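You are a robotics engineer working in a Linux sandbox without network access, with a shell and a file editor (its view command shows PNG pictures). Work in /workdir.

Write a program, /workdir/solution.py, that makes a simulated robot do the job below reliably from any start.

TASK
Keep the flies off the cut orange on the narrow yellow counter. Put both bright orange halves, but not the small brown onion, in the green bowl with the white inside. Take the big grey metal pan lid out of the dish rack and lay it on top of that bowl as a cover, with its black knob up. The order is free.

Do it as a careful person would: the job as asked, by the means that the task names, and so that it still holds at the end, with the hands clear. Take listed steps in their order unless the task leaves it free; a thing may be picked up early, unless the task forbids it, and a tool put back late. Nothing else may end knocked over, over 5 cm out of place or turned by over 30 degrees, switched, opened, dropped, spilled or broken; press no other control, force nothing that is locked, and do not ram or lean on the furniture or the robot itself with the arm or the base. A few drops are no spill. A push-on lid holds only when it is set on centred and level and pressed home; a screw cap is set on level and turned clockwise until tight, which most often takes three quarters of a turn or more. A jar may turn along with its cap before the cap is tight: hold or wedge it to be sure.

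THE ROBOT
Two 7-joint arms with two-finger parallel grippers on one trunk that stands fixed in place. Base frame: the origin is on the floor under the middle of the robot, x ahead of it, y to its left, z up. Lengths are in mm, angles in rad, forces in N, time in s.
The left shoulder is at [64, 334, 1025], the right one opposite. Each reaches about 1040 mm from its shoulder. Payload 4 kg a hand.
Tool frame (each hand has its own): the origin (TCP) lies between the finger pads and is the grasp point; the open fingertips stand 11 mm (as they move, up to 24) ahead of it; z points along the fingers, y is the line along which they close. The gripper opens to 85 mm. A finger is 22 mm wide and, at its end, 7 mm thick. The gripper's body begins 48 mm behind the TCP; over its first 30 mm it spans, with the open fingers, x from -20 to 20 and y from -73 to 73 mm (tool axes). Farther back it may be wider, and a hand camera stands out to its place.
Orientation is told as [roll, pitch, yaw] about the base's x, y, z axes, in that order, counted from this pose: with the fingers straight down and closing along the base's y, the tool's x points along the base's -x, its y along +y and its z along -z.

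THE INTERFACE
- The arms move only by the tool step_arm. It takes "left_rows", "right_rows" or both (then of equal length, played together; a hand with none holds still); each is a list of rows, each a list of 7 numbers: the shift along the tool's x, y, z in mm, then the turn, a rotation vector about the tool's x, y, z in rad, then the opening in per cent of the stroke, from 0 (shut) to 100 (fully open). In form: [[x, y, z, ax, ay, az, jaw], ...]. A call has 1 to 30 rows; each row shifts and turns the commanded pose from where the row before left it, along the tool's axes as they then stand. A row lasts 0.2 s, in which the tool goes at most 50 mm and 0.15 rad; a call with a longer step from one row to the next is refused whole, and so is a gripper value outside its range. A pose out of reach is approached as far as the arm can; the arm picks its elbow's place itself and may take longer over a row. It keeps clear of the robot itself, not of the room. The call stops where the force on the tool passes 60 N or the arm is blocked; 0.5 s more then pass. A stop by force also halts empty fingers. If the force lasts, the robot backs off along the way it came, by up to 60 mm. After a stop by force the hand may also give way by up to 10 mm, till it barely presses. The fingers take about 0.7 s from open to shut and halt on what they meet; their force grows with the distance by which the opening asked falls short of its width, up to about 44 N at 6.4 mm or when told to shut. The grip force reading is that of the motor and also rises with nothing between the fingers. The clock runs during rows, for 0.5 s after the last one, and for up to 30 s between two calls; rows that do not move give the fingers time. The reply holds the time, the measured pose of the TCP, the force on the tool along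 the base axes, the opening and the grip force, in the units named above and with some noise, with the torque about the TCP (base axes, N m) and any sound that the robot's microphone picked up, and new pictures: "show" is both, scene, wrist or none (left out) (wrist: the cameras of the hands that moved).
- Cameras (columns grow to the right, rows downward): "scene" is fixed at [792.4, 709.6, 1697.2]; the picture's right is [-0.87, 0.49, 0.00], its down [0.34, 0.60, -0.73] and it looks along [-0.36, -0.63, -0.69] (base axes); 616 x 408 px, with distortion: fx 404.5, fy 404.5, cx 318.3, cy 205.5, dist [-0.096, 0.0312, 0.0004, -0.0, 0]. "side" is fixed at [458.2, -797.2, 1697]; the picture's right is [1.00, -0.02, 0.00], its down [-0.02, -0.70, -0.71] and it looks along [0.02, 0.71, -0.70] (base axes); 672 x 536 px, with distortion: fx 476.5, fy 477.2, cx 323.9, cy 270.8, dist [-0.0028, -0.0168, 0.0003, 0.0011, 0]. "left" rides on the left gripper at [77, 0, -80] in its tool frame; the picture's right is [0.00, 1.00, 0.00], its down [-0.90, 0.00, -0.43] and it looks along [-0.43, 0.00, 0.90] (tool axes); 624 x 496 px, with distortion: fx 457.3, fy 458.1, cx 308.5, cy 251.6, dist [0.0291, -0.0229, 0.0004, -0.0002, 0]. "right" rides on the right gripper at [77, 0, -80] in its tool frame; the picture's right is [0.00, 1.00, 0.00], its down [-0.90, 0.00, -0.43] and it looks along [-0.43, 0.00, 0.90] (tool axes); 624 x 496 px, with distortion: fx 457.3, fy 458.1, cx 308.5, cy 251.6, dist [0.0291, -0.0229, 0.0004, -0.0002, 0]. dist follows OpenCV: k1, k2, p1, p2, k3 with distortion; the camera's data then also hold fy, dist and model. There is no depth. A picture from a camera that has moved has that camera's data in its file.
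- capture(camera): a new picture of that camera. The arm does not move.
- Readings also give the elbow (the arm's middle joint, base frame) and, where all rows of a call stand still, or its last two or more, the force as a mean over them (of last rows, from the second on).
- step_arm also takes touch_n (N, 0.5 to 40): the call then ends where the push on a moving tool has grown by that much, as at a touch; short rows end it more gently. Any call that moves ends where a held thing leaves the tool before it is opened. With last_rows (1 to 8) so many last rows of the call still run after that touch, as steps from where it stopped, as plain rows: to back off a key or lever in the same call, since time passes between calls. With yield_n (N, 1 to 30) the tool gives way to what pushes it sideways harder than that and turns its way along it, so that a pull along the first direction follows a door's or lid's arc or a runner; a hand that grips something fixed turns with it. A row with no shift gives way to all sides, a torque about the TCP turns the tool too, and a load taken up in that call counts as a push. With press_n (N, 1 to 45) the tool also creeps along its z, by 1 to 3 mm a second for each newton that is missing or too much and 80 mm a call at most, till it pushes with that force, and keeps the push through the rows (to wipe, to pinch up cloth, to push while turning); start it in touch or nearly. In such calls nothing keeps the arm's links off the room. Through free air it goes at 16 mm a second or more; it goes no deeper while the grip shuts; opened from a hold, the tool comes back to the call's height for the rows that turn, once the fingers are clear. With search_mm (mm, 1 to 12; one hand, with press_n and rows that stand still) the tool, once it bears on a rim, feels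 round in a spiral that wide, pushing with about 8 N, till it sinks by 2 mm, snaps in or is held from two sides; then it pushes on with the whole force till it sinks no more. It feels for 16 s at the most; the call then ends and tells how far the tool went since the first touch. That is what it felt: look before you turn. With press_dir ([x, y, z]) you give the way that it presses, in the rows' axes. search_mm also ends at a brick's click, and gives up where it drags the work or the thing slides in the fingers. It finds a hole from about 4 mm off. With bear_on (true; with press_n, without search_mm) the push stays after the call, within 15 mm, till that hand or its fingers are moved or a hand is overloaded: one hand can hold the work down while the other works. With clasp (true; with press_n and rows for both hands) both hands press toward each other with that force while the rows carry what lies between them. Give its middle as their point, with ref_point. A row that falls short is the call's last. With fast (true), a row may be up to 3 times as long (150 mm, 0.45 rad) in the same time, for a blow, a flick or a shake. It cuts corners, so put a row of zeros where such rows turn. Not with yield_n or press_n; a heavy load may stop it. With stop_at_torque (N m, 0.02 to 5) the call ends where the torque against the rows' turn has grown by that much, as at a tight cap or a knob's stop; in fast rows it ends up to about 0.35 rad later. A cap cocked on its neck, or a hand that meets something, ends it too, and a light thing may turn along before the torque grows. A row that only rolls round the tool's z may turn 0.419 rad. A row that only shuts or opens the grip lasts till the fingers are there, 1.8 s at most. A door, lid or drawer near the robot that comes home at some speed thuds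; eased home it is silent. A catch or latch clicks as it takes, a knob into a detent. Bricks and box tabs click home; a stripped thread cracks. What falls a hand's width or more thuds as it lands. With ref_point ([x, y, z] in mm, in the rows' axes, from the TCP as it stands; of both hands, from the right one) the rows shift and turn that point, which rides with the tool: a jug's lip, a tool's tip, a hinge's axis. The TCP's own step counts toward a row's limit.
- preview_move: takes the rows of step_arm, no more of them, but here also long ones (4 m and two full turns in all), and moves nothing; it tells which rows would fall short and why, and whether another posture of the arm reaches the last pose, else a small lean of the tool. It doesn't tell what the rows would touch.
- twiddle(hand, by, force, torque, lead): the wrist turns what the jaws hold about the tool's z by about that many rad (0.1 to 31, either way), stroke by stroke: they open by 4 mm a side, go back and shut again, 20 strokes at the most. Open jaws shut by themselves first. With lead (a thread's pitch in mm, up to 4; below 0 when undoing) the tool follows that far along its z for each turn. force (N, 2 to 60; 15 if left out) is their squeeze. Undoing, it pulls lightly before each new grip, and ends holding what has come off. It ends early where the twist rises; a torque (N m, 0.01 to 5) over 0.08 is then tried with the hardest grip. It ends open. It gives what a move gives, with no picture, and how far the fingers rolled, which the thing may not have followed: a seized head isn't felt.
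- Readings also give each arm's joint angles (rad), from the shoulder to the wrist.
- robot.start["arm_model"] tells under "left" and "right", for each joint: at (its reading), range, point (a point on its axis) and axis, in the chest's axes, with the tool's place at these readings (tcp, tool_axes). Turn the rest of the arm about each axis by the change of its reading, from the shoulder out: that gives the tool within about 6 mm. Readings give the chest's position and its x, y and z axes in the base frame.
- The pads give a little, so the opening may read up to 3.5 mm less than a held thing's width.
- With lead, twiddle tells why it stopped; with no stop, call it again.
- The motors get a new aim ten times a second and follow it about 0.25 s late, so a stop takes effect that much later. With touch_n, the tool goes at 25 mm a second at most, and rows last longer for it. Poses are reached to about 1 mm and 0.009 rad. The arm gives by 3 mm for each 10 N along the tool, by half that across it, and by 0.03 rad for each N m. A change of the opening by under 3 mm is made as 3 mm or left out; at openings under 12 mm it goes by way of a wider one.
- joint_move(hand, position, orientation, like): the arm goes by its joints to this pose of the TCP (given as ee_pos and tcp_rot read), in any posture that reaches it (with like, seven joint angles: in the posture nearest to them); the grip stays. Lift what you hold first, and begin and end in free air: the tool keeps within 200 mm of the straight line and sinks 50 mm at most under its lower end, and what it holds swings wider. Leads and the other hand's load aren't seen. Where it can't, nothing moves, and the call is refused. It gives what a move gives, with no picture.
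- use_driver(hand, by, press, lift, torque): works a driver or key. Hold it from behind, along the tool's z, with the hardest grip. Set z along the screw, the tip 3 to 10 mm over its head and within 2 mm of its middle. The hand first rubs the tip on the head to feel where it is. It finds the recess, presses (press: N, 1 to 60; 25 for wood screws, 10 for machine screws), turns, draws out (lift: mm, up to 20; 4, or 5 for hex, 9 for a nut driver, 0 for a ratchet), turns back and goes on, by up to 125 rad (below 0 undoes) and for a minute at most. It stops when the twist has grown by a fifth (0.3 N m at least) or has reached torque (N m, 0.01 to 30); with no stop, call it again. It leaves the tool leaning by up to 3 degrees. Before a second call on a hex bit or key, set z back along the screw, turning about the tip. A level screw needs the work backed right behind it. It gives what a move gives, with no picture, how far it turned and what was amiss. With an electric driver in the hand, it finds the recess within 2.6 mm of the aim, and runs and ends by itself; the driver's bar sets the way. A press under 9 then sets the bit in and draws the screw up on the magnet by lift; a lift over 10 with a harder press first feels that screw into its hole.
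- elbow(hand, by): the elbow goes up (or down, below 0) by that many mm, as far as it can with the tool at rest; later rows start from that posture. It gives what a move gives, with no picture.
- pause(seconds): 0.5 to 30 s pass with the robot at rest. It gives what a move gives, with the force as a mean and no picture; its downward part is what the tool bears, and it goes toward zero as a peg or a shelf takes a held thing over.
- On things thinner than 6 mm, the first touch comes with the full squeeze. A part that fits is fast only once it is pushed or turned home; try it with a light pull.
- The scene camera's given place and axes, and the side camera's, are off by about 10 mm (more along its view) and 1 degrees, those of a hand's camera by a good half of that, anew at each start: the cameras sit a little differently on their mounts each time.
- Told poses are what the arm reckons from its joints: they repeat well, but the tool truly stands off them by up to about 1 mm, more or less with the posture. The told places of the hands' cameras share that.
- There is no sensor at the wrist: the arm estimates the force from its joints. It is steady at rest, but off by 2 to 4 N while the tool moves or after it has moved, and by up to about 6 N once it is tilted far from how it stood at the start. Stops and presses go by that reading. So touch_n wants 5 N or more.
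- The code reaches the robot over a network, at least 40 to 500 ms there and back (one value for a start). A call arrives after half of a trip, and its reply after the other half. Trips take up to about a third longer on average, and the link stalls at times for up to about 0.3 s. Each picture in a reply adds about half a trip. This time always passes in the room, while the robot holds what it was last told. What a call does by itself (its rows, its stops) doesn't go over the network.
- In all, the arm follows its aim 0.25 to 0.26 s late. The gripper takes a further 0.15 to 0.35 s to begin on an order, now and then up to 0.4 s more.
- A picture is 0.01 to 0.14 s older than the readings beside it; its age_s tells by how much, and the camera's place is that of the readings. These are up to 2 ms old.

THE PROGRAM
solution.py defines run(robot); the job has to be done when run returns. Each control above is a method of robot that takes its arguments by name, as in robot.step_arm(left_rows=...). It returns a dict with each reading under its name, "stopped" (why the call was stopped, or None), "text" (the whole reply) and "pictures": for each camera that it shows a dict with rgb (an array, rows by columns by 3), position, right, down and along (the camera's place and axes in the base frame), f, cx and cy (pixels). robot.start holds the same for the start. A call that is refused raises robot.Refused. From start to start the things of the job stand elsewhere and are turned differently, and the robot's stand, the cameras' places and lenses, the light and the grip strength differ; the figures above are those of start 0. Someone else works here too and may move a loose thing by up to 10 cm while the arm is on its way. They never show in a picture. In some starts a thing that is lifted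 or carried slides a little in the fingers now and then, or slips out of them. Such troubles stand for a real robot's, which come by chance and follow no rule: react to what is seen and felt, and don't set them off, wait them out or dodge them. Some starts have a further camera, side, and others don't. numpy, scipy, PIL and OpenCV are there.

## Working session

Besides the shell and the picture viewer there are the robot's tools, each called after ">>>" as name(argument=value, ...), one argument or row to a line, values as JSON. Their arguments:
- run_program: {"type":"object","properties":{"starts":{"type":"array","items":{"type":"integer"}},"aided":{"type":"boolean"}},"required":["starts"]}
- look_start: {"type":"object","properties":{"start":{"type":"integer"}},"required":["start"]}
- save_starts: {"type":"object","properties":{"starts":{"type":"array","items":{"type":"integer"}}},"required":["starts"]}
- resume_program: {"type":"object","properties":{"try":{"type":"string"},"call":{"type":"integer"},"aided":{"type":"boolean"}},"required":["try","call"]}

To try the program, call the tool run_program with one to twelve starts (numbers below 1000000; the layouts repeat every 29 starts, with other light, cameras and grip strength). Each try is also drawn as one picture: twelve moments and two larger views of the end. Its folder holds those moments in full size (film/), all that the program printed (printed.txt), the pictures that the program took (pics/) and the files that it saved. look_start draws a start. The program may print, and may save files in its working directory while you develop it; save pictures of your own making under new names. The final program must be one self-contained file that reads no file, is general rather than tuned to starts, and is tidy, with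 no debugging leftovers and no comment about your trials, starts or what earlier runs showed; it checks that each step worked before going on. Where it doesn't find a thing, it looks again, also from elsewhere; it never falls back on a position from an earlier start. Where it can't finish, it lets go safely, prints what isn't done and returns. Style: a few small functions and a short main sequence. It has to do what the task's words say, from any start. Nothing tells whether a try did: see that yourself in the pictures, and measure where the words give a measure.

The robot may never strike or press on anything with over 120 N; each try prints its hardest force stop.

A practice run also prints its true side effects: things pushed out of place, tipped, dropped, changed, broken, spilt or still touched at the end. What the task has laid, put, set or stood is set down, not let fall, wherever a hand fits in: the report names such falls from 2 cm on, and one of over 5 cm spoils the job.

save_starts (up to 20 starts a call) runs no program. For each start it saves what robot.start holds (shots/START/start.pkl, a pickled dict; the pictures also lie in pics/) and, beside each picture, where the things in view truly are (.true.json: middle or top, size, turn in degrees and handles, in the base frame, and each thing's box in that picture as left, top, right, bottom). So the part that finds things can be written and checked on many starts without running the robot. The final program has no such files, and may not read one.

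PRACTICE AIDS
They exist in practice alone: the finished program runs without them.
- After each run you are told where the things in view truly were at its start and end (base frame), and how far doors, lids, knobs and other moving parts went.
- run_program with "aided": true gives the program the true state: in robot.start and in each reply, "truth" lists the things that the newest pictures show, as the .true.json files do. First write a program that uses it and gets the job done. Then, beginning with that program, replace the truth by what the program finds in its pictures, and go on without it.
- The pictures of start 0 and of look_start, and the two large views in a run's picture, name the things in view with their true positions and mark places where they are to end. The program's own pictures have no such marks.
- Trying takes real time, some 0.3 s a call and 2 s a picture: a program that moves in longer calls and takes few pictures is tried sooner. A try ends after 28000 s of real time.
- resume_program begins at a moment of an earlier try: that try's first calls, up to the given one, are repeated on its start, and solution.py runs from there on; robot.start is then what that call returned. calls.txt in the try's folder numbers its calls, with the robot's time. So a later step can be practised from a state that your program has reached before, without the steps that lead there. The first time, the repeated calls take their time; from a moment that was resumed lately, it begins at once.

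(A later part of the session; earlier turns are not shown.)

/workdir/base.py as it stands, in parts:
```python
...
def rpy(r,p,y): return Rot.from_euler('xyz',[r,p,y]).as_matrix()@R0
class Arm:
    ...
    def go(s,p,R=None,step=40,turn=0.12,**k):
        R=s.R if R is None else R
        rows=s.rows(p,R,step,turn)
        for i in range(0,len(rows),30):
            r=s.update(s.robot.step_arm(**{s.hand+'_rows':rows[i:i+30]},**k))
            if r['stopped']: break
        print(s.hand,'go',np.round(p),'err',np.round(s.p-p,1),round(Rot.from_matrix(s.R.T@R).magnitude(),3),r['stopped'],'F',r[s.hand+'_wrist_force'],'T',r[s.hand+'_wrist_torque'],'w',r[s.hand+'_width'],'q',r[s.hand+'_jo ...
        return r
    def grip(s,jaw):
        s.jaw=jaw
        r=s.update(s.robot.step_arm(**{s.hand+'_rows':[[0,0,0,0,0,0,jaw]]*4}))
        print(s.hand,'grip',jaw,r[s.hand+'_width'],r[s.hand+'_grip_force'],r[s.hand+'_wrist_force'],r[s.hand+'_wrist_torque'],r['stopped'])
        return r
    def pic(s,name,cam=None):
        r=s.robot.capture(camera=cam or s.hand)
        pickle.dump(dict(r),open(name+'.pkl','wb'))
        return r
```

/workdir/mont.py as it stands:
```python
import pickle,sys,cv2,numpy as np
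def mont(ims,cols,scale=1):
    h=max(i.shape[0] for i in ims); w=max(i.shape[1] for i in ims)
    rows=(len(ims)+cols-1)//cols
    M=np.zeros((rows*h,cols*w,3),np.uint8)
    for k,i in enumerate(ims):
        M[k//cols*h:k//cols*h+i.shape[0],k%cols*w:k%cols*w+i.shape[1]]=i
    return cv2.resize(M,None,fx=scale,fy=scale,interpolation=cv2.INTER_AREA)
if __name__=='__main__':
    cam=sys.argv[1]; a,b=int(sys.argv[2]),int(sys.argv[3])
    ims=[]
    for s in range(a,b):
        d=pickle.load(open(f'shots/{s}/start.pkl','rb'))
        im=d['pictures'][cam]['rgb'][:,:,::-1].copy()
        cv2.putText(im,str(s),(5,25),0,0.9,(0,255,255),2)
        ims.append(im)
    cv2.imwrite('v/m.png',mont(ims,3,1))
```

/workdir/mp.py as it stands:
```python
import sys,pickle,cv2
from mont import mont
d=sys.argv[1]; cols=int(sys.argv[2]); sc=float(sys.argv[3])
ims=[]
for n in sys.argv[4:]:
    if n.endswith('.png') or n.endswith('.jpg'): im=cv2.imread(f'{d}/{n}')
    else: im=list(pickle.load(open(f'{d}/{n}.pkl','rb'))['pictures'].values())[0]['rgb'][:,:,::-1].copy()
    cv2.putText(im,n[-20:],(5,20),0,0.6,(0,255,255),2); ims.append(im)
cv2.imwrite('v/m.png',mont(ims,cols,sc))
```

View /workdir/v/m.png

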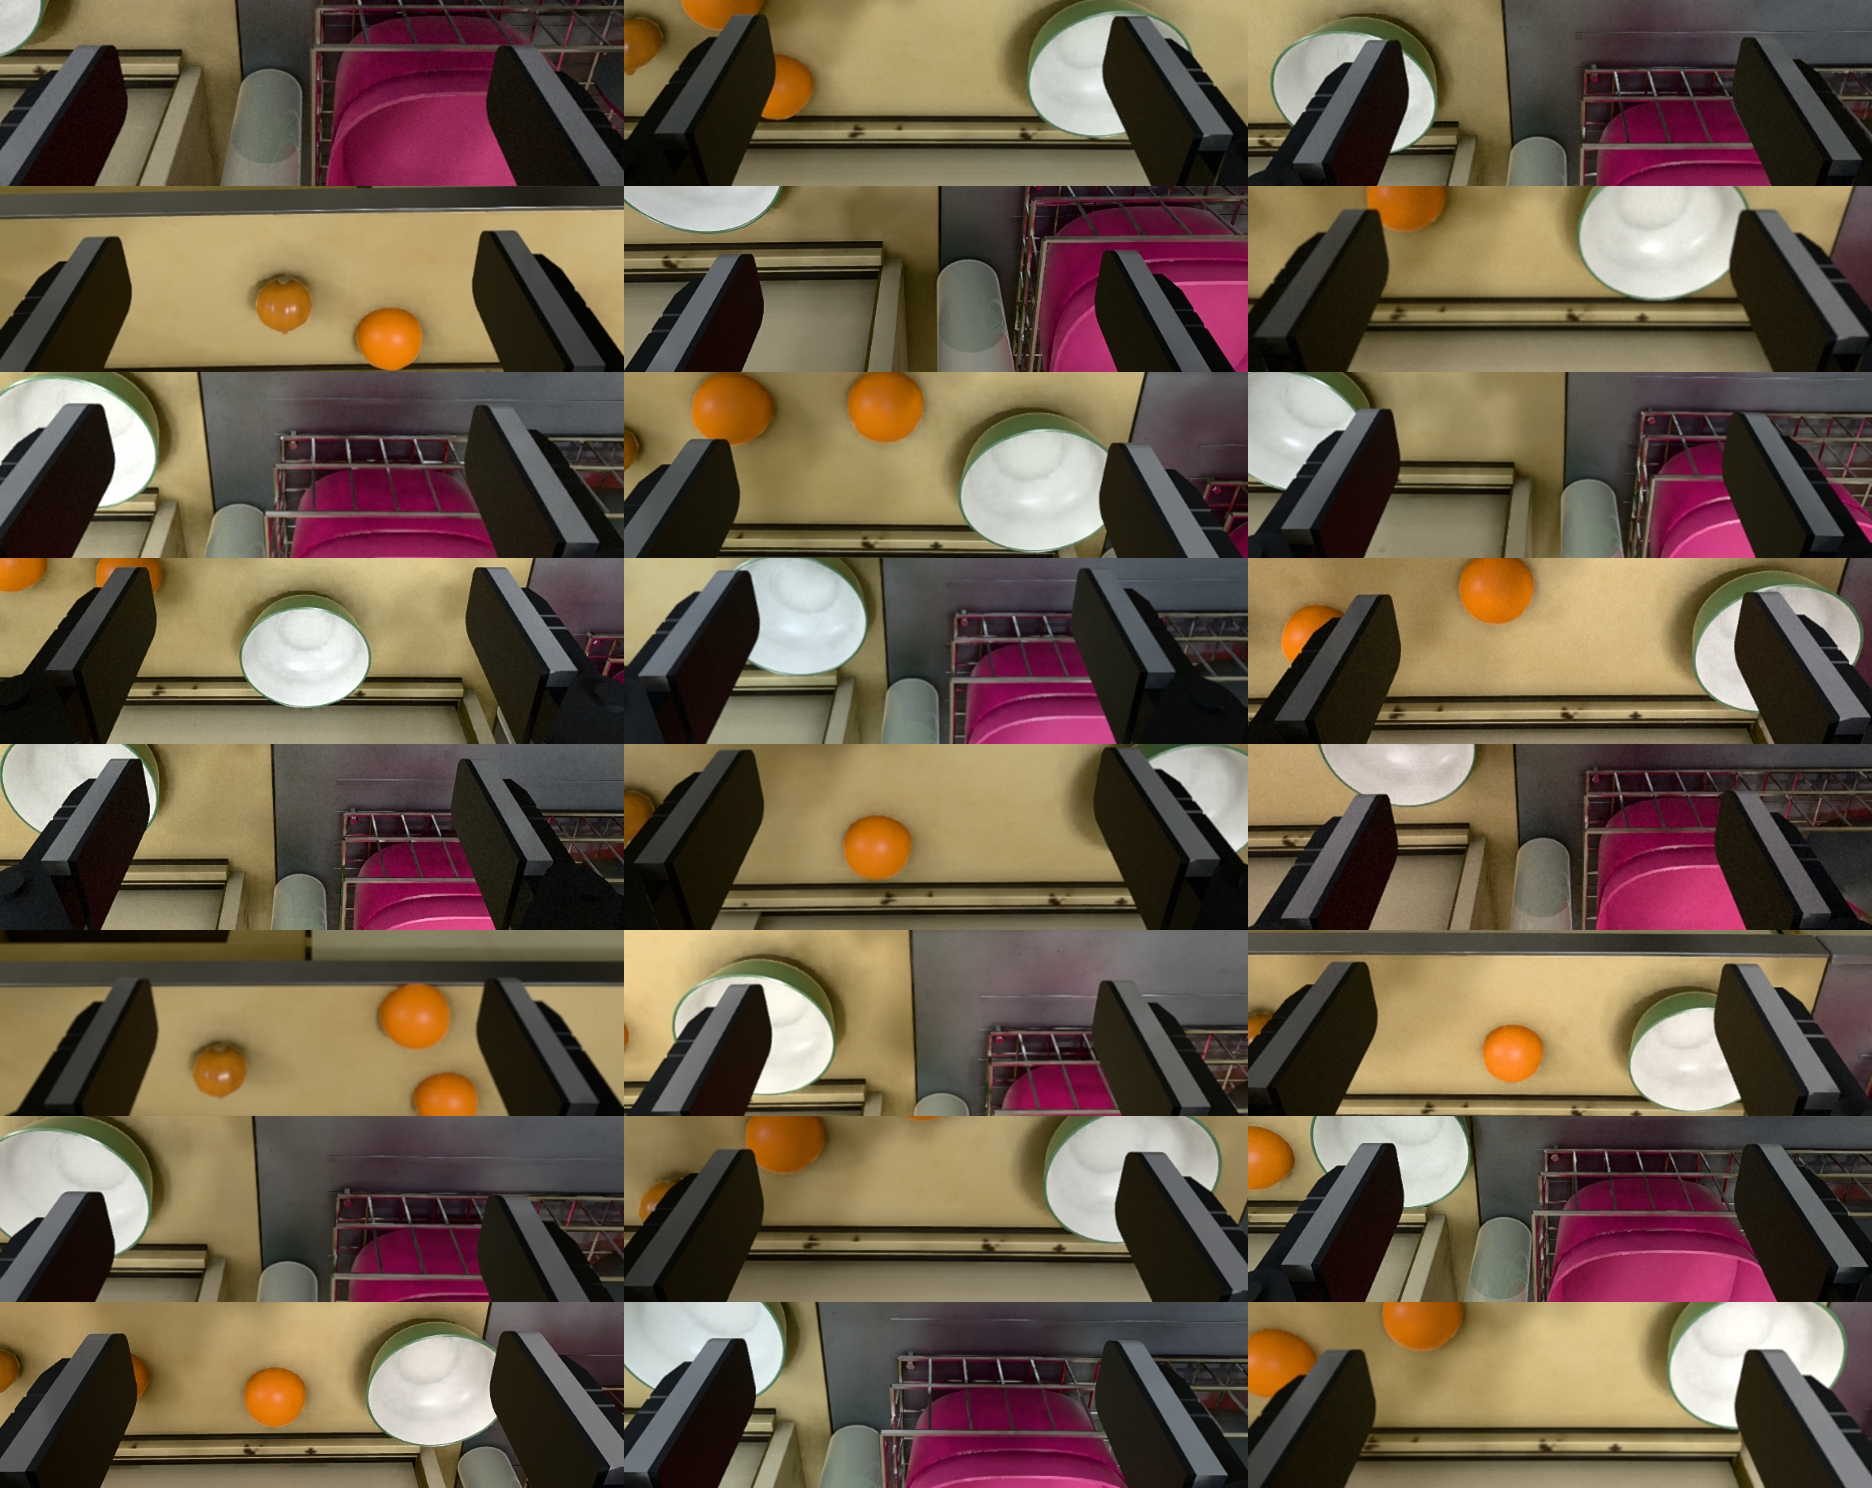

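```bash
cd /workdir; cat > cal.py <<'E'
import pickle,cv2,json,numpy as np
from scipy.optimize import least_squares
from scipy.ndimage import map_coordinates, gaussian_filter
from scipy.spatial.transform import Rotation as Rot
from base import rpy
class View:
    def __init__(s,pic):
        s.rgb=pic['rgb']; s.o=np.array(pic['position'],float)
        s.A=np.column_stack([pic['right'],pic['down'],pic['along']])
        s.K=np.array([[pic['f'],0,pic['cx']],[0,pic.get('fy',pic['f']),pic['cy']],[0,0,1]]); s.dist=np.array(pic.get('dist',np.zeros(5)),float)
    def project(s,P):
        c=(np.atleast_2d(P)-s.o)@s.A
        return cv2.projectPoints(c,np.zeros(3),np.zeros(3),s.K,s.dist)[0][:,0]
    def rays(s,uv):
        n=cv2.undistortPoints(np.array(uv,float).reshape(-1,1,2),s.K,s.dist)[:,0]
        d=np.column_stack([n,np.ones(len(n))])@s.A.T
        return d/np.linalg.norm(d,axis=1,keepdims=True)
    def at_z(s,uv,z):
        d=s.rays(uv); return s.o+d*((z-s.o[2])/d[:,2])[:,None]
CAM_AT=np.array([77.,0,-80]); a=np.arctan2(0.4302,0.9027)
CAM_AX=np.column_stack([[0,1,0],[-np.cos(a),0,-np.sin(a)],[-np.sin(a),0,np.cos(a)]])
def outline(half=42.5,tip=11,hw=11,th=7):
    P,T=[],[]
    for s in (-1,1):
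        for a,b,n in (((hw,half+th-1.5,tip),(hw,half+1.5,tip),8),((hw-4,half,tip),(-hw+4,half,tip),10),((-hw,half,tip-4),(-hw,half,tip-16),10),((hw,half+th,tip-9),(hw,half+th,tip-3),4)):
            a=np.array(a)*[1,s,1]; b=np.array(b)*[1,s,1]
            P+=list(np.linspace(a,b,n)); T+=[(b-a)/np.linalg.norm(b-a)*-s]*n
    return np.array(P),np.array(T)
def toolview(pic,x):
    v=View(pic); v.o=CAM_AT+x[:3]; v.A=CAM_AX@Rot.from_rotvec([0,0,x[3]]).as_matrix(); return v
def fit(pics,**k):
    P,T=outline(**k)
    gs=[gaussian_filter(np.log(p['rgb'].astype(np.float32).mean(2)+20),1.2) for p in pics]
    g=np.mean(gs,0); gy,gx=np.gradient(g)
    def normals(v):
        uv=v.project(P); t=v.project(P+T*.1)-uv; t/=np.linalg.norm(t,axis=1,keepdims=True)
        return uv,np.column_stack([t[:,1],-t[:,0]])
    v=toolview(pics[0],np.zeros(4)); uv,n=normals(v)
    h=len(P)//2; shifts=[]
    S=np.mgrid[-60:61,-60:61].reshape(2,-1).T
    tgt=uv.copy(); sc=[]
    for sl in (slice(0,h),slice(h,None)):
        q=np.round(uv[sl][None]+S[:,None]).astype(int)
        u=np.clip(q[...,0],0,g.shape[1]-1); w=np.clip(q[...,1],0,g.shape[0]-1)
        e=np.clip(gx[w,u]*n[sl,0]+gy[w,u]*n[sl,1],-.06,.06).mean(1)
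        tgt[sl]+=S[e.argmax()]; sc.append(e.max())
    x=least_squares(lambda x:(toolview(pics[0],x).project(P)-tgt).ravel(),np.zeros(4)).x
    for reach in (6,3):
        uv,n=normals(toolview(pics[0],x)); t=np.arange(-reach,reach+.1,.25)
        q=uv[:,None]+n[:,None]*t[:,None]
        e=map_coordinates(gx,[q[...,1],q[...,0]],order=1)*n[:,:1]+map_coordinates(gy,[q[...,1],q[...,0]],order=1)*n[:,1:]
        tgt=uv+n*t[e.argmax(1)][:,None]; ok=e.max(1)>.02
        r=least_squares(lambda x:((toolview(pics[0],x).project(P)-tgt)*n).sum(1)[ok],x,loss='soft_l1',f_scale=.5); x=r.x
    res=((toolview(pics[0],x).project(P)-tgt)*n).sum(1); res[~ok]=np.nan
    return x,res,sc,uv
if __name__=='__main__':
    X=[];RS=[]
    for s in range(40):
        d=pickle.load(open(f'shots/{s}/start.pkl','rb'))
        for h in ('left','right'):
            x,res,sc,uv=fit([d['pictures'][h]]); X.append(x); RS.append(res)
            if s<8 or np.nanmedian(abs(res))>.7 or min(sc)<.03: print(s,h,np.round(x[:3],1),round(np.degrees(x[3]),2),np.round(np.nanmedian(abs(res)),2),np.isfinite(res).sum(),np.round(sc,3))
            if s==2 and h=='right':
                im=cv2.resize(d['pictures'][h]['rgb'][:,:,::-1],None,fx=3,fy=3,interpolation=cv2.INTER_CUBIC)
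                for u in uv: cv2.circle(im,tuple(np.round(u*3+1).astype(int)),2,(0,0,255),-1)
                cv2.imwrite('v/m.png',im[1000:])
    X=np.array(X); print(X.mean(0),X.std(0),np.median(X,0)); print(np.round(np.nanmedian(RS,0),1).reshape(2,-1))
E
python3 cal.py
```

```text
0 left [-0.8  0.8 13.8] 0.5 0.97 53 [0.053 0.051]
0 right [ 1.8 -1.2  7.8] 0.1 0.55 52 [0.046 0.038]
1 left [-2.9  1.   8.9] 0.87 1.1 57 [0.05  0.041]
1 right [-3.  -2.2 -2.3] -0.73 1.97 57 [0.041 0.054]
2 left [ 3.2 -2.7 -0.7] 0.99 1.78 57 [0.045 0.04 ]
2 right [1.2 2.2 5.8] 0.8 2.05 64 [0.052 0.06 ]
3 left [6.3 1.  3.1] 0.16 0.45 60 [0.052 0.053]
3 right [-3.1 -0.5  2.6] -0.01 1.97 64 [0.05  0.048]
4 left [-3.7  4.7  5.6] -0.17 1.93 60 [0.052 0.047]
4 right [ 3.   2.8 11.2] -0.5 1.23 50 [0.047 0.042]
5 left [ 2.5 -2.2 -1.8] -1.47 0.91 59 [0.047 0.049]
5 right [-0.1 -0.6 -7.9] 0.15 1.77 64 [0.038 0.039]
6 left [-1.4  5.  -8.3] 0.43 0.14 43 [0.039 0.037]
6 right [ 0.5 -2.5  2. ] 0.56 1.64 62 [0.051 0.052]
7 left [  3.4   2.6 -10.5] -0.11 1.14 56 [0.041 0.034]
7 right [-6.1  1.7 -2.8] 1.12 1.25 61 [0.054 0.05 ]
8 left [ 6.2  1.6 -2.7] 1.91 1.94 62 [0.05  0.045]
8 right [ 4.3 -1.6 -2.6] 0.94 0.86 49 [0.037 0.047]
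9 left [ 7.3  0.9 -0. ] 0.65 1.92 62 [0.058 0.039]
9 right [-1.3  1.9  2.2] -1.34 0.88 57 [0.047 0.058]
10 left [ 3.4  3.  12.6] 0.06 1.09 50 [0.052 0.047]
10 right [-3.1 -1.8  6.7] -0.21 2.23 63 [0.048 0.05 ]
11 left [-1.2 -2.5 -0.1] 0.74 1.17 54 [0.058 0.036]
11 right [-3.5 -0.8  5.9] 0.2 1.57 56 [0.052 0.046]
12 left [-1.4  3.3  2. ] 1.7 2.57 59 [0.056 0.034]
12 right [-1.8  0.1  9.6] 0.21 1.39 58 [0.049 0.053]
13 left [-3.6  3.   2.3] 1.02 1.61 52 [0.053 0.039]
13 right [ 4.1 -3.4 -0.9] 0.41 1.53 63 [0.048 0.042]
14 left [-1.  -1.  -1.2] 1.04 1.28 52 [0.046 0.038]
15 left [-7.4 -1.5  4.4] -0.1 1.95 60 [0.053 0.048]
15 right [ 5.4 -6.   0.7] 0.72 1.74 60 [0.047 0.043]
16 left [0.3 6.5 5.2] -0.0 1.94 52 [0.049 0.039]
16 right [-0.4 -0.1  0.1] 1.59 1.71 52 [0.056 0.035]
17 right [6.3 2.2 1.7] 0.64 2.31 60 [0.05  0.057]
18 left [  2.    2.2 -10.7] 2.15 1.45 61 [0.054 0.043]
18 right [ 2.4  4.2 -1.8] -0.33 1.95 63 [0.04 0.05]
19 left [-1.8 -1.4  5.3] 0.54 0.83 53 [0.06 0.04]
19 right [-0.2 -2.6  3.4] 0.94 1.16 53 [0.052 0.032]
20 left [-6.7  1.9  3.8] -1.51 0.84 58 [0.048 0.047]
21 left [ 4.   1.8 -5.7] 0.92 1.73 57 [0.048 0.037]
21 right [-1.8  9.1 10.3] 0.38 1.28 56 [0.047 0.039]
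22 left [-1.6  5.4  5.2] 1.0 1.71 51 [0.048 0.037]
22 right [-0.6 -2.6 -3.5] -0.86 1.05 56 [0.034 0.048]
23 left [-6.5 -4.9  7.8] 0.41 1.15 52 [0.053 0.04 ]
23 right [ 7.3  3.8 -9.1] 0.07 1.74 64 [0.039 0.044]
24 left [ 0.8  2.9 -2.5] 0.81 1.75 58 [0.042 0.043]
24 right [  3.8   5.4 -11.7] 1.77 2.27 60 [0.04  0.046]
25 left [-0.9 -3.1  1.3] 0.08 1.89 60 [0.06  0.041]
25 right [-0.5  0.1 -3.1] 0.34 1.18 54 [0.041 0.039]
26 left [-3.8  1.8  6.7] 0.93 1.21 50 [0.053 0.032]
26 right [-0.5 -5.8  9.7] -0.29 1.56 62 [0.052 0.048]
27 left [-3.5  1.9 10.2] 0.69 1.93 55 [0.053 0.04 ]
27 right [ 2.2 -2.3  2.9] -0.52 1.62 63 [0.047 0.046]
28 left [-7.9  0.8  8.3] 0.1 1.57 60 [0.051 0.052]
28 right [-1.3 -1.3  8.1] 0.33 2.16 64 [0.051 0.052]
29 left [-4.2  9.7  6.5] 0.83 0.85 60 [0.05  0.044]
29 right [  4.   -2.1 -12.8] -0.62 0.82 62 [0.047 0.039]
30 left [  4.5  -1.8 -16.9] -2.35 0.78 50 [0.04  0.036]
30 right [ 4.  -2.4  6.6] -0.13 0.87 58 [0.05  0.045]
31 right [-3.8 -3.6  4. ] 0.44 1.86 64 [0.054 0.048]
32 left [-5.6 -0.4  9.9] 0.25 2.24 55 [0.052 0.04 ]
32 right [-0.2 -0.9 -0.1] 0.38 1.97 63 [0.053 0.052]
33 left [ 8.4  2.2 -4. ] 1.14 1.01 52 [0.041 0.035]
33 right [-0.5 -0.5  4.9] -0.07 0.95 59 [0.041 0.045]
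34 right [  2.5   3.2 -11.2] 1.04 1.16 63 [0.038 0.047]
35 left [-0.8 -3.1  3.9] -0.5 1.02 59 [0.057 0.035]
35 right [10.8  2.1 -0.6] 0.21 1.84 59 [0.039 0.039]
36 left [ 5.3  1.8 -3.9] 2.37 2.01 58 [0.054 0.042]
36 right [-3.6 -0.7  4.5] 0.1 1.16 61 [0.052 0.041]
37 left [ 2.2 -4.6  1.3] 1.04 1.02 52 [0.047 0.041]
37 right [-1.9  4.8  3.4] -1.43 0.98 56 [0.044 0.058]
38 right [0.9 3.5 6.7] -0.23 1.99 64 [0.045 0.059]
39 left [-1.7 -3.2 10. ] 1.12 0.74 51 [0.053 0.043]
[0.00194637 0.33427486 1.92817297 0.0047106 ] [4.01653747 3.17220772 7.02650867 0.01486885] [-0.49471886  0.1026326   2.25384254  0.00508138]
[[ 0.8  0.8  0.7  1.   1.5  2.2  1.7  1.5 -2.2 -2.2 -2.  -1.9 -1.9 -1.8
  -1.7 -1.5 -1.1 -0.2  2.2  2.2  2.3  2.2  2.2  2.2  2.1  2.2  2.3  2.2
  -2.  -0.4 -0.3 -0.4]
 [ 0.4  0.4  0.5  0.5  1.   1.3  1.4  1.3 -0.7 -0.7 -0.6 -0.5 -0.5 -0.7
  -0.6 -0.6 -0.5 -0.   1.2  0.7  0.7  1.   1.   0.7  0.7  0.5  0.5  0.8
  -2.6 -0.7 -0.5 -0.4]]
```

View /workdir/v/m.png

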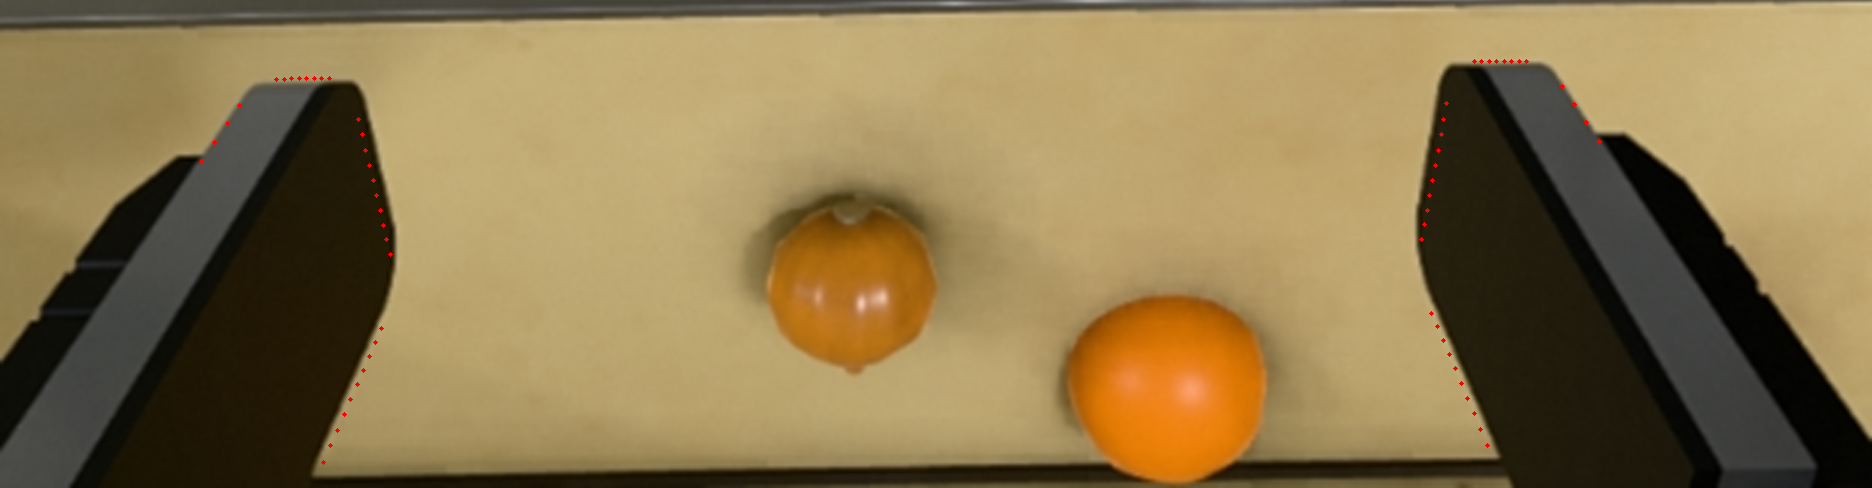

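```bash
cd /workdir; cat > kin.py <<'E'
import numpy as np,pickle
from scipy.spatial.transform import Rotation as Rot
from scipy.optimize import least_squares
from base import rpy
D=pickle.load(open('shots/0/start.pkl','rb')); M=D['arm_model']; CH=np.array(D['chest position'])
def fk(hand,q,pts=False):
    m=M[hand]; R=np.eye(3); t=np.zeros(3); out=[]
    for a,p,q0,qi in zip(m['axis'],m['point'],m['at'],q):
        out.append(R@p+t+CH)
        Ri=Rot.from_rotvec(np.array(a)/np.linalg.norm(a)*(qi-q0)).as_matrix(); p=np.array(p)
        t=t+R@(p-Ri@p); R=R@Ri
    P=R@m['tcp']+t+CH; RR=R@np.array(m['tool_axes']).T
    return (P,RR,np.array(out)) if pts else (P,RR)
def ik(hand,p,R,q0,w=1e-2):
    lo,hi=np.array(M[hand]['range']).T
    def f(q):
        P,RR=fk(hand,q); return np.r_[(P-p)/100,Rot.from_matrix(RR.T@R).as_rotvec()*3,w*(q-q0)]
    r=least_squares(f,np.clip(q0,lo+1e-3,hi-1e-3),bounds=(lo,hi)); return r.x,np.linalg.norm(r.fun[:6])*100
if __name__=='__main__':
    d=np.radians
    for b in ([583,-356],[587,-325],[593,-257],[564,-142],[563,26],[630,-105],[583,-440]):
        az=np.arctan2(b[1]-334,b[0]-64)
        for th in (30,37,45,55):
            R=rpy(0,d(th),az+np.pi)
            q,e=ik('left',np.r_[b,985],R,np.array([-az,.9,0,.8,0,.8,0]))
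            print(b,th,np.round(q,2),round(e,1))
E
python3 kin.py
```

```text
[583, -356] 30 [ 0.93  1.24  0.56  0.03 -0.56  1.34  0.02] 6.2
[583, -356] 37 [ 0.92  1.04 -0.    0.56 -0.01  0.9   0.01] 0.0
[583, -356] 45 [ 0.91  0.93 -0.01  0.87 -0.    0.56  0.01] 0.0
[583, -356] 55 [ 0.91  0.88 -0.02  1.12  0.    0.18  0.01] 0.0
[587, -325] 30 [ 0.89  1.09  0.01  0.37 -0.01  1.16  0.01] 0.0
[587, -325] 37 [ 0.89  0.95 -0.    0.74 -0.    0.81  0.01] 0.0
[587, -325] 45 [ 0.88  0.87 -0.01  1.   -0.    0.49  0.01] 0.0
[587, -325] 55 [ 0.88  0.83 -0.02  1.23  0.01  0.12  0.01] 0.0
[593, -257] 30 [ 0.83  0.89 -0.    0.8  -0.    0.93  0.01] 0.0
[593, -257] 37 [ 0.82  0.81 -0.01  1.03  0.    0.66  0.01] 0.0
[593, -257] 45 [ 0.82  0.75 -0.02  1.24  0.    0.36  0.01] 0.0
[593, -257] 55 [ 0.82  0.73 -0.02  1.44  0.01  0.01  0.01] 0.0
[564, -142] 30 [ 0.74  0.62 -0.01  1.33  0.    0.67  0.01] 0.0
[564, -142] 37 [ 0.73  0.57 -0.02  1.49  0.01  0.44  0.01] 0.0
[564, -142] 45 [ 0.73  0.54 -0.02  1.65  0.01  0.17  0.01] 0.0
[564, -142] 55 [ 0.73  0.54 -0.03  1.82  0.01 -0.18  0.01] 0.0
[563, 26] 30 [ 0.52  0.4  -0.02  1.71  0.    0.51  0.01] 0.0
[563, 26] 37 [ 0.51  0.36 -0.03  1.84  0.    0.29  0.01] 0.0
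[563, 26] 45 [ 0.5   0.34 -0.04  1.99  0.01  0.02  0.01] 0.0
[563, 26] 55 [ 0.5   0.37 -0.04  2.15  0.02 -0.34  0.  ] 0.0
[630, -105] 30 [ 0.64  0.68 -0.01  1.21  0.    0.73  0.01] 0.0
[630, -105] 37 [ 0.64  0.63 -0.02  1.38  0.    0.49  0.01] 0.0
[630, -105] 45 [ 0.63  0.59 -0.02  1.55  0.01  0.21  0.01] 0.0
[630, -105] 55 [ 0.63  0.59 -0.02  1.73  0.01 -0.13  0.01] 0.0
[583, -440] 30 [ 1.01  1.29  1.99  0.03 -1.98  1.22  0.  ] 52.5
[583, -440] 37 [ 1.01  1.29  1.7   0.03 -1.7   1.14  0.01] 27.3
[583, -440] 45 [ 0.97  1.28  0.01  0.1  -0.02  0.97  0.01] 0.1
[583, -440] 55 [ 0.97  1.07 -0.01  0.7  -0.01  0.41  0.02] 0.0
```

```bash
cd /workdir; cat base.py > solution.py; cat >> solution.py <<'E'
def tr(r,*names):
    for t in r.get('truth',[]):
        if t['name'] in names: print('   ',t['name'],t['centre'],t['yaw'],t['tilt'],t['foot_top_z'],t.get('handles',''))
def run(robot):
    L,Rr=Arm(robot,'left'),Arm(robot,'right')
    d=np.radians
    T={t['name']:t for t in robot.start['truth']}
    K=np.array(T['pan lid']['handles'][0]); B=np.array(T['enamel bowl']['centre'])
    Rr.go([400,-500,1150],rpy(0,0,d(-45)))
    G=rpy(0,d(-60),0)
    L.jaw=65
    tcp=K+G@[-3,0,-12]
    L.go(tcp-G[:,2]*90,G); L.pic('a0')
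    L.go(tcp-G[:,2]*25,G); L.pic('a1')
    L.go(tcp,G,step=5,touch_n=8); L.pic('a2')
    L.grip(0); tr(L.pic('a3'),'pan lid')
    L.go(L.p+[-5,0,20],G,step=5); tr(L.pic('a4'),'pan lid')
    L.go(L.p+[-35,0,130],G,step=20); tr(L.pic('a5'),'pan lid'); L.pic('s5','side')
    L.go([470,K[1]-30,1200],G,step=20); tr(L.pic('a6'),'pan lid')
    az=np.arctan2(B[1]-334,B[0]-64)
    P=rpy(0,d(45),az+np.pi)
    L.go([500,150,1200],P,step=20,turn=.1); tr(L.pic('a7'),'pan lid'); L.pic('s7','side')
    off=P@[-3,0,-12]
    L.go(np.r_[B[:2],1100]+off,P,step=25); tr(L.pic('a8'),'pan lid')
    L.go(np.r_[B[:2],1010]+off,P,step=25); tr(L.pic('a9'),'pan lid'); L.pic('s9','side')
    L.go(np.r_[B[:2],950]+off,P,step=3,touch_n=6); tr(L.pic('a10'),'pan lid','enamel bowl')
    L.grip(65); tr(L.pic('a11'),'pan lid','enamel bowl')
    L.go(L.p-P[:,2]*80,P,step=20); tr(L.pic('a12'),'pan lid','enamel bowl'); L.pic('s12','side')
E
```

```text
(no output)
```

>>> run_program(
  starts=[0],
  aided=true,
)

```text
start 0: the program ran to its end; ended at 41 s after 31 calls; force stops 0; side effects: none; picture: runs/004_start0/film.png
truly, at the start (base frame, mm): orange half middle [600.0, -339.0, 914.0], turned -68.0 degrees; enamel bowl middle [564.0, -142.0, 925.0], turned 179.0 degrees; orange half middle [580.0, -461.0, 914.0], turned -119.0 degrees; pan lid middle [605.0, 365.0, 1030.0], turned 180.0 degrees; salad bowl middle [705.0, 145.0, 1002.0], turned 0.0 degrees; dish soap bottle middle [735.0, -12.0, 1026.0], turned 0.0 degrees; mixing bowl middle [705.0, 145.0, 962.0], turned 0.0 degrees
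truly, at the end (base frame, mm): orange half middle [600.0, -339.0, 914.0], turned -68.0 degrees; orange half middle [580.0, -461.0, 914.0], turned -119.0 degrees; pan lid middle [568.0, -148.0, 978.0], turned 138.0 degrees; dish soap bottle middle [735.0, -12.0, 1026.0], turned 0.0 degrees; onion middle [563.0, -571.0, 921.0], turned 0.0 degrees; salad bowl middle [704.0, 145.0, 1002.0], turned 0.0 degrees; mixing bowl middle [704.0, 145.0, 962.0], turned 0.0 degrees; left hutch door middle [726.0, -403.0, 1199.0], slid to 0.0 (shut 0.0, open 500.0); counter drawer middle [644.0, -347.0, 751.0], slid to 45.0 (shut 0.0, open 312.0)
truly, parts that move: left hutch door slides from 0 (shut) to 500 (open) mm: 0 at the start, 0 to 0 on the way, 0 at the end; counter drawer slides from 0 (shut) to 312 (open) mm: 45 at the start, 45 to 45 on the way, 45 at the end
02 None F [-1.7, 0.8, -3.2] T [-0.02, -0.25, -0.25] w 27.6 q [-0.159, 0.093, -0.016, 2.323, 0.372, -0.339, 2.864] t 14.6
    pan lid [600.0, 364.0, 1048.0] -180.0 99 [921.0, 1175.0] [[583.0, 364.0, 1045.0]]
left go [ 538.  365. 1184.] err [0.1 0.9 0.4] 0.007 None F [-2.3, 0.1, -5.2] T [-0.06, -0.48, -0.1] w 27.6 q [-0.503, -0.204, -0.251, 2.08, 2.272, -0.332, 0.932] t 18.0
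    pan lid [565.0, 366.0, 1164.0] 11.0 70 [1034.0, 1294.0] [[548.0, 365.0, 1170.0]]
left go [ 470.  335. 1200.] err [ 1.  -0.7 -0.4] 0.006 None F [-1.7, 0.0, -5.5] T [0.09, -0.49, -0.12] w 27.6 q [-0.618, -0.436, -0.304, 2.15, 2.314, -0.497, 0.817] t 20.3
    pan lid [497.0, 334.0, 1180.0] 12.0 70 [1049.0, 1310.0] [[480.0, 333.0, 1186.0]]
left go [ 500  150 1200] err [0.  0.4 0.2] 0.002 None F [-0.2, 0.3, -3.2] T [0.07, -0.01, -0.01] w 27.6 q [-1.663, -0.438, -1.143, 1.698, 1.986, -1.417, -1.81] t 27.0
    pan lid [517.0, 132.0, 1179.0] 141.0 35 [1077.0, 1282.0] [[511.0, 140.0, 1194.0]]
left go [ 556. -135. 1106.] err [ 1.7  0.4 -0.9] 0.003 None F [-1.9, 0.5, -2.5] T [0.13, -0.24, -0.01] w 27.6 q [-1.688, -0.894, -1.489, 1.44, 1.646, -1.189, -2.239] t 31.0
    pan lid [575.0, -153.0, 1084.0] 141.0 35 [982.0, 1186.0] [[568.0, -145.0, 1099.0]]
left go [ 556. -135. 1016.] err [-0.7 -0.1  0.3] 0.008 None F [-1.7, -1.1, -4.1] T [0.2, -0.41, 0.22] w 27.6 q [-1.67, -0.988, -1.58, 1.616, 1.485, -1.08, -2.068] t 32.9
    pan lid [568.0, -149.0, 993.0] 139.0 10 [940.0, 1046.0] [[568.0, -146.0, 1010.0]]
left go [ 556. -135.  956.] err [-1.  -0.5 51.3] 0.007 stopped in row 5 (left hand): the force on the tool changed by as much as was asked; the commanded pose now lies on the row's line, as far along as the tool got F [-1.5, -1.3, 1.6] T [0.27, -0.37, 0.14] w 27.6 q [-1.674, -0.997, -1.593, 1.632, 1.463, -1.072, -2.047] t 35.4
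    enamel bowl [566.0, -138.0, 930.0] -180.0 7 [889.0, 971.0] 
    pan lid [567.0, -149.0, 984.0] 138.0 7 [941.0, 1027.0] [[567.0, -146.0, 1002.0]]
left grip 65 55.6 0.1 [-3.1, -0.4, -0.4] [0.0, -0.47, 0.35] None
    enamel bowl [565.0, -142.0, 925.0] -179.0 0 [895.0, 956.0] 
    pan lid [568.0, -148.0, 978.0] 138.0 0 [956.0, 1001.0] [[568.0, -148.0, 996.0]]
left go [ 514.  -96. 1064.] err [-0.   0.6  0.3] 0.005 None F [-1.1, -1.1, -2.0] T [-0.07, -0.32, 0.1] w 55.6 q [-1.564, -0.862, -1.468, 1.714, 1.607, -1.126, -2.046] t 39.9
    enamel bowl [565.0, -142.0, 925.0] -179.0 0 [895.0, 956.0] 
    pan lid [568.0, -148.0, 978.0] 138.0 0 [956.0, 1001.0] [[568.0, -148.0, 996.0]]
```

```bash
cd /workdir; head -14 runs/004_start0/printed.txt | cut -c1-330;  python3 mp.py runs/004_start0 4 0.72 a1 a2 a3 a4 a5 s5 s7 a7 s9 a10 a12 s12
```

```text
right go [ 400 -500 1150] err [-0.1  0.4  1.2] 0.005 None F [-0.2, 0.4, 0.0] T [0.1, 0.04, -0.01] w 85.2 q [1.693, -0.354, 1.756, 1.377, 0.356, 1.689, 2.473] t 3.0
left go [ 501.  365. 1079.] err [ 0.2 -0.6 -0.6] 0.002 None F [-3.1, -1.1, 0.0] T [0.05, -0.4, -0.06] w 55.2 q [-0.106, -0.143, 0.084, 2.435, 0.707, -0.244, 2.555] t 6.4
left go [ 557.  365. 1046.] err [ 0.3  0.5 -0.1] 0.004 None F [-3.2, -2.6, -2.8] T [0.1, -0.78, 0.24] w 55.2 q [-0.173, 0.079, -0.016, 2.374, 0.375, -0.374, 2.869] t 7.9
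left go [ 579.  365. 1034.] err [-0.7  0.   0.7] 0.004 None F [-2.5, -1.3, 0.3] T [0.14, -0.25, 0.01] w 55.2 q [-0.141, 0.152, 0.002, 2.342, 0.311, -0.41, 2.925] t 10.0
left grip 0 27.6 43.8 [-3.2, 0.0, -1.3] [0.01, -0.61, -0.03] None
    pan lid [605.0, 365.0, 1030.0] -180.0 105 [903.0, 1156.0] [[588.0, 365.0, 1025.0]]
left go [ 573.  365. 1054.] err [ 0.1 -0.2 -0.3] 0.002 None F [-1.7, 0.8, -3.2] T [-0.02, -0.25, -0.25] w 27.6 q [-0.159, 0.093, -0.016, 2.323, 0.372, -0.339, 2.864] t 14.6
    pan lid [600.0, 364.0, 1048.0] -180.0 99 [921.0, 1175.0] [[583.0, 364.0, 1045.0]]
left go [ 538.  365. 1184.] err [0.1 0.9 0.4] 0.007 None F [-2.3, 0.1, -5.2] T [-0.06, -0.48, -0.1] w 27.6 q [-0.503, -0.204, -0.251, 2.08, 2.272, -0.332, 0.932] t 18.0
    pan lid [565.0, 366.0, 1164.0] 11.0 70 [1034.0, 1294.0] [[548.0, 365.0, 1170.0]]
left go [ 470.  335. 1200.] err [ 1.  -0.7 -0.4] 0.006 None F [-1.7, 0.0, -5.5] T [0.09, -0.49, -0.12] w 27.6 q [-0.618, -0.436, -0.304, 2.15, 2.314, -0.497, 0.817] t 20.3
    pan lid [497.0, 334.0, 1180.0] 12.0 70 [1049.0, 1310.0] [[480.0, 333.0, 1186.0]]
left go [ 500  150 1200] err [0.  0.4 0.2] 0.002 None F [-0.2, 0.3, -3.2] T [0.07, -0.01, -0.01] w 27.6 q [-1.663, -0.438, -1.143, 1.698, 1.986, -1.417, -1.81] t 27.0
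    pan lid [517.0, 132.0, 1179.0] 141.0 35 [1077.0, 1282.0] [[511.0, 140.0, 1194.0]]
```

View /workdir/v/m.png

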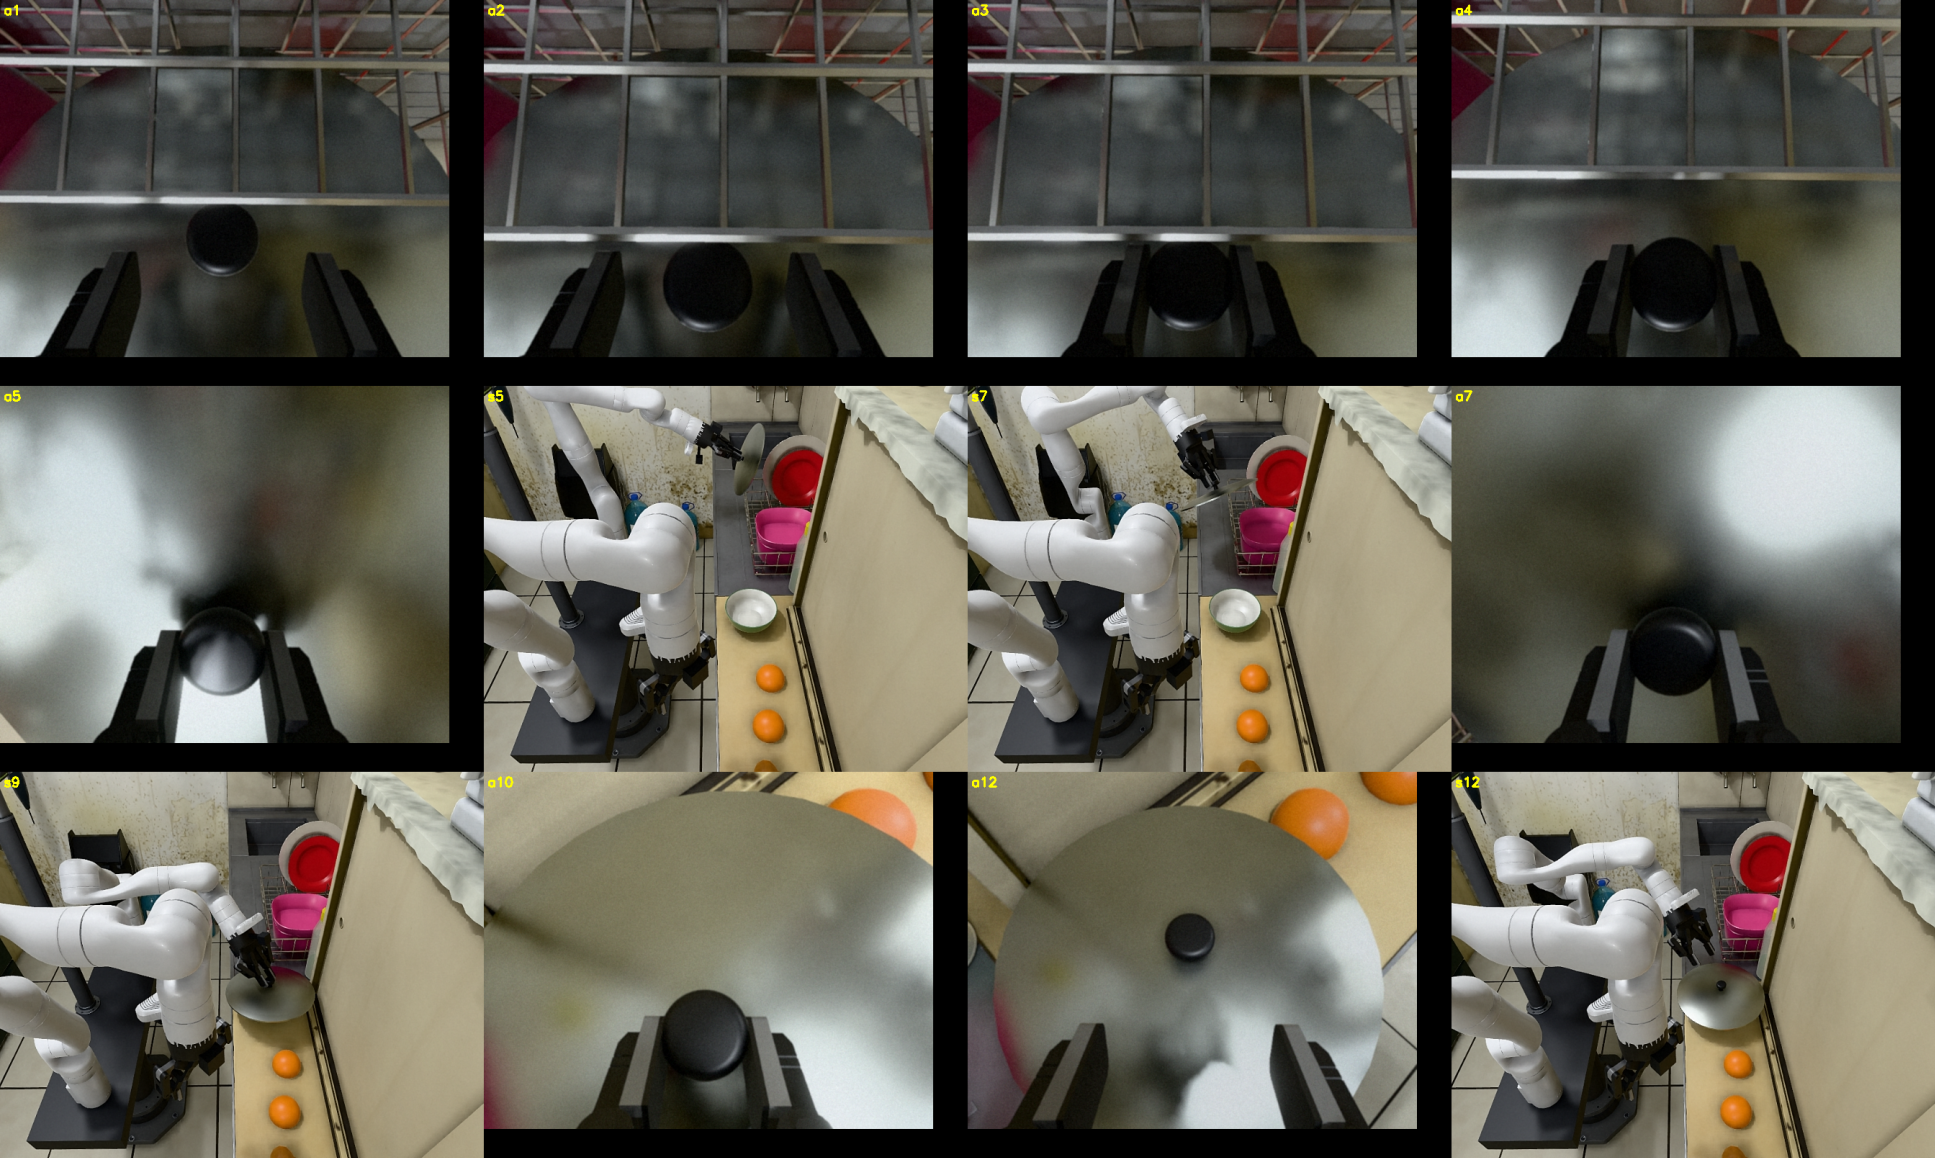

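```bash
cd /workdir; cat > t2.py <<'E'
from cal import *
def load(f):
    return list(pickle.load(open(f,'rb'))['pictures'].values())[0]
def corrected(pic,x):
    v=View(pic); Rt=v.A@CAM_AX.T
    v.o=v.o+Rt@x[:3]; v.A=v.A@Rot.from_rotvec([0,0,x[3]]).as_matrix(); return v
if __name__=='__main__':
    pics=[load(f'runs/003_start0/r{i}.pkl') for i in range(5)]
    x,res,sc,uv=fit(pics); print(x)
    out=[]
    for k in (4,2):
        v=corrected(pics[k],x)
        im=cv2.resize(v.rgb[:,:,::-1],None,fx=2,fy=2,interpolation=cv2.INTER_CUBIC)
        t=np.linspace(0,2*np.pi,60)
        for r,z in (((74,956),(70,940),(66,925),(60,912),(50,902),(35,895)) if k==4 else ((74,956),(35,900),(55,905))):
            for u in v.project(np.c_[564+r*np.cos(t),-142+r*np.sin(t),0*t+z]): cv2.circle(im,tuple(np.round(u*2+.5).astype(int)),1,(0,0,255),-1)
        out.append(im[40:800,230:1050])
    cv2.imwrite('v/m.png',np.hstack(out))
E
python3 t2.py
```

```text
[ 2.12680831e+00 -1.05612889e+00  8.11315615e+00  4.44801788e-03]
```

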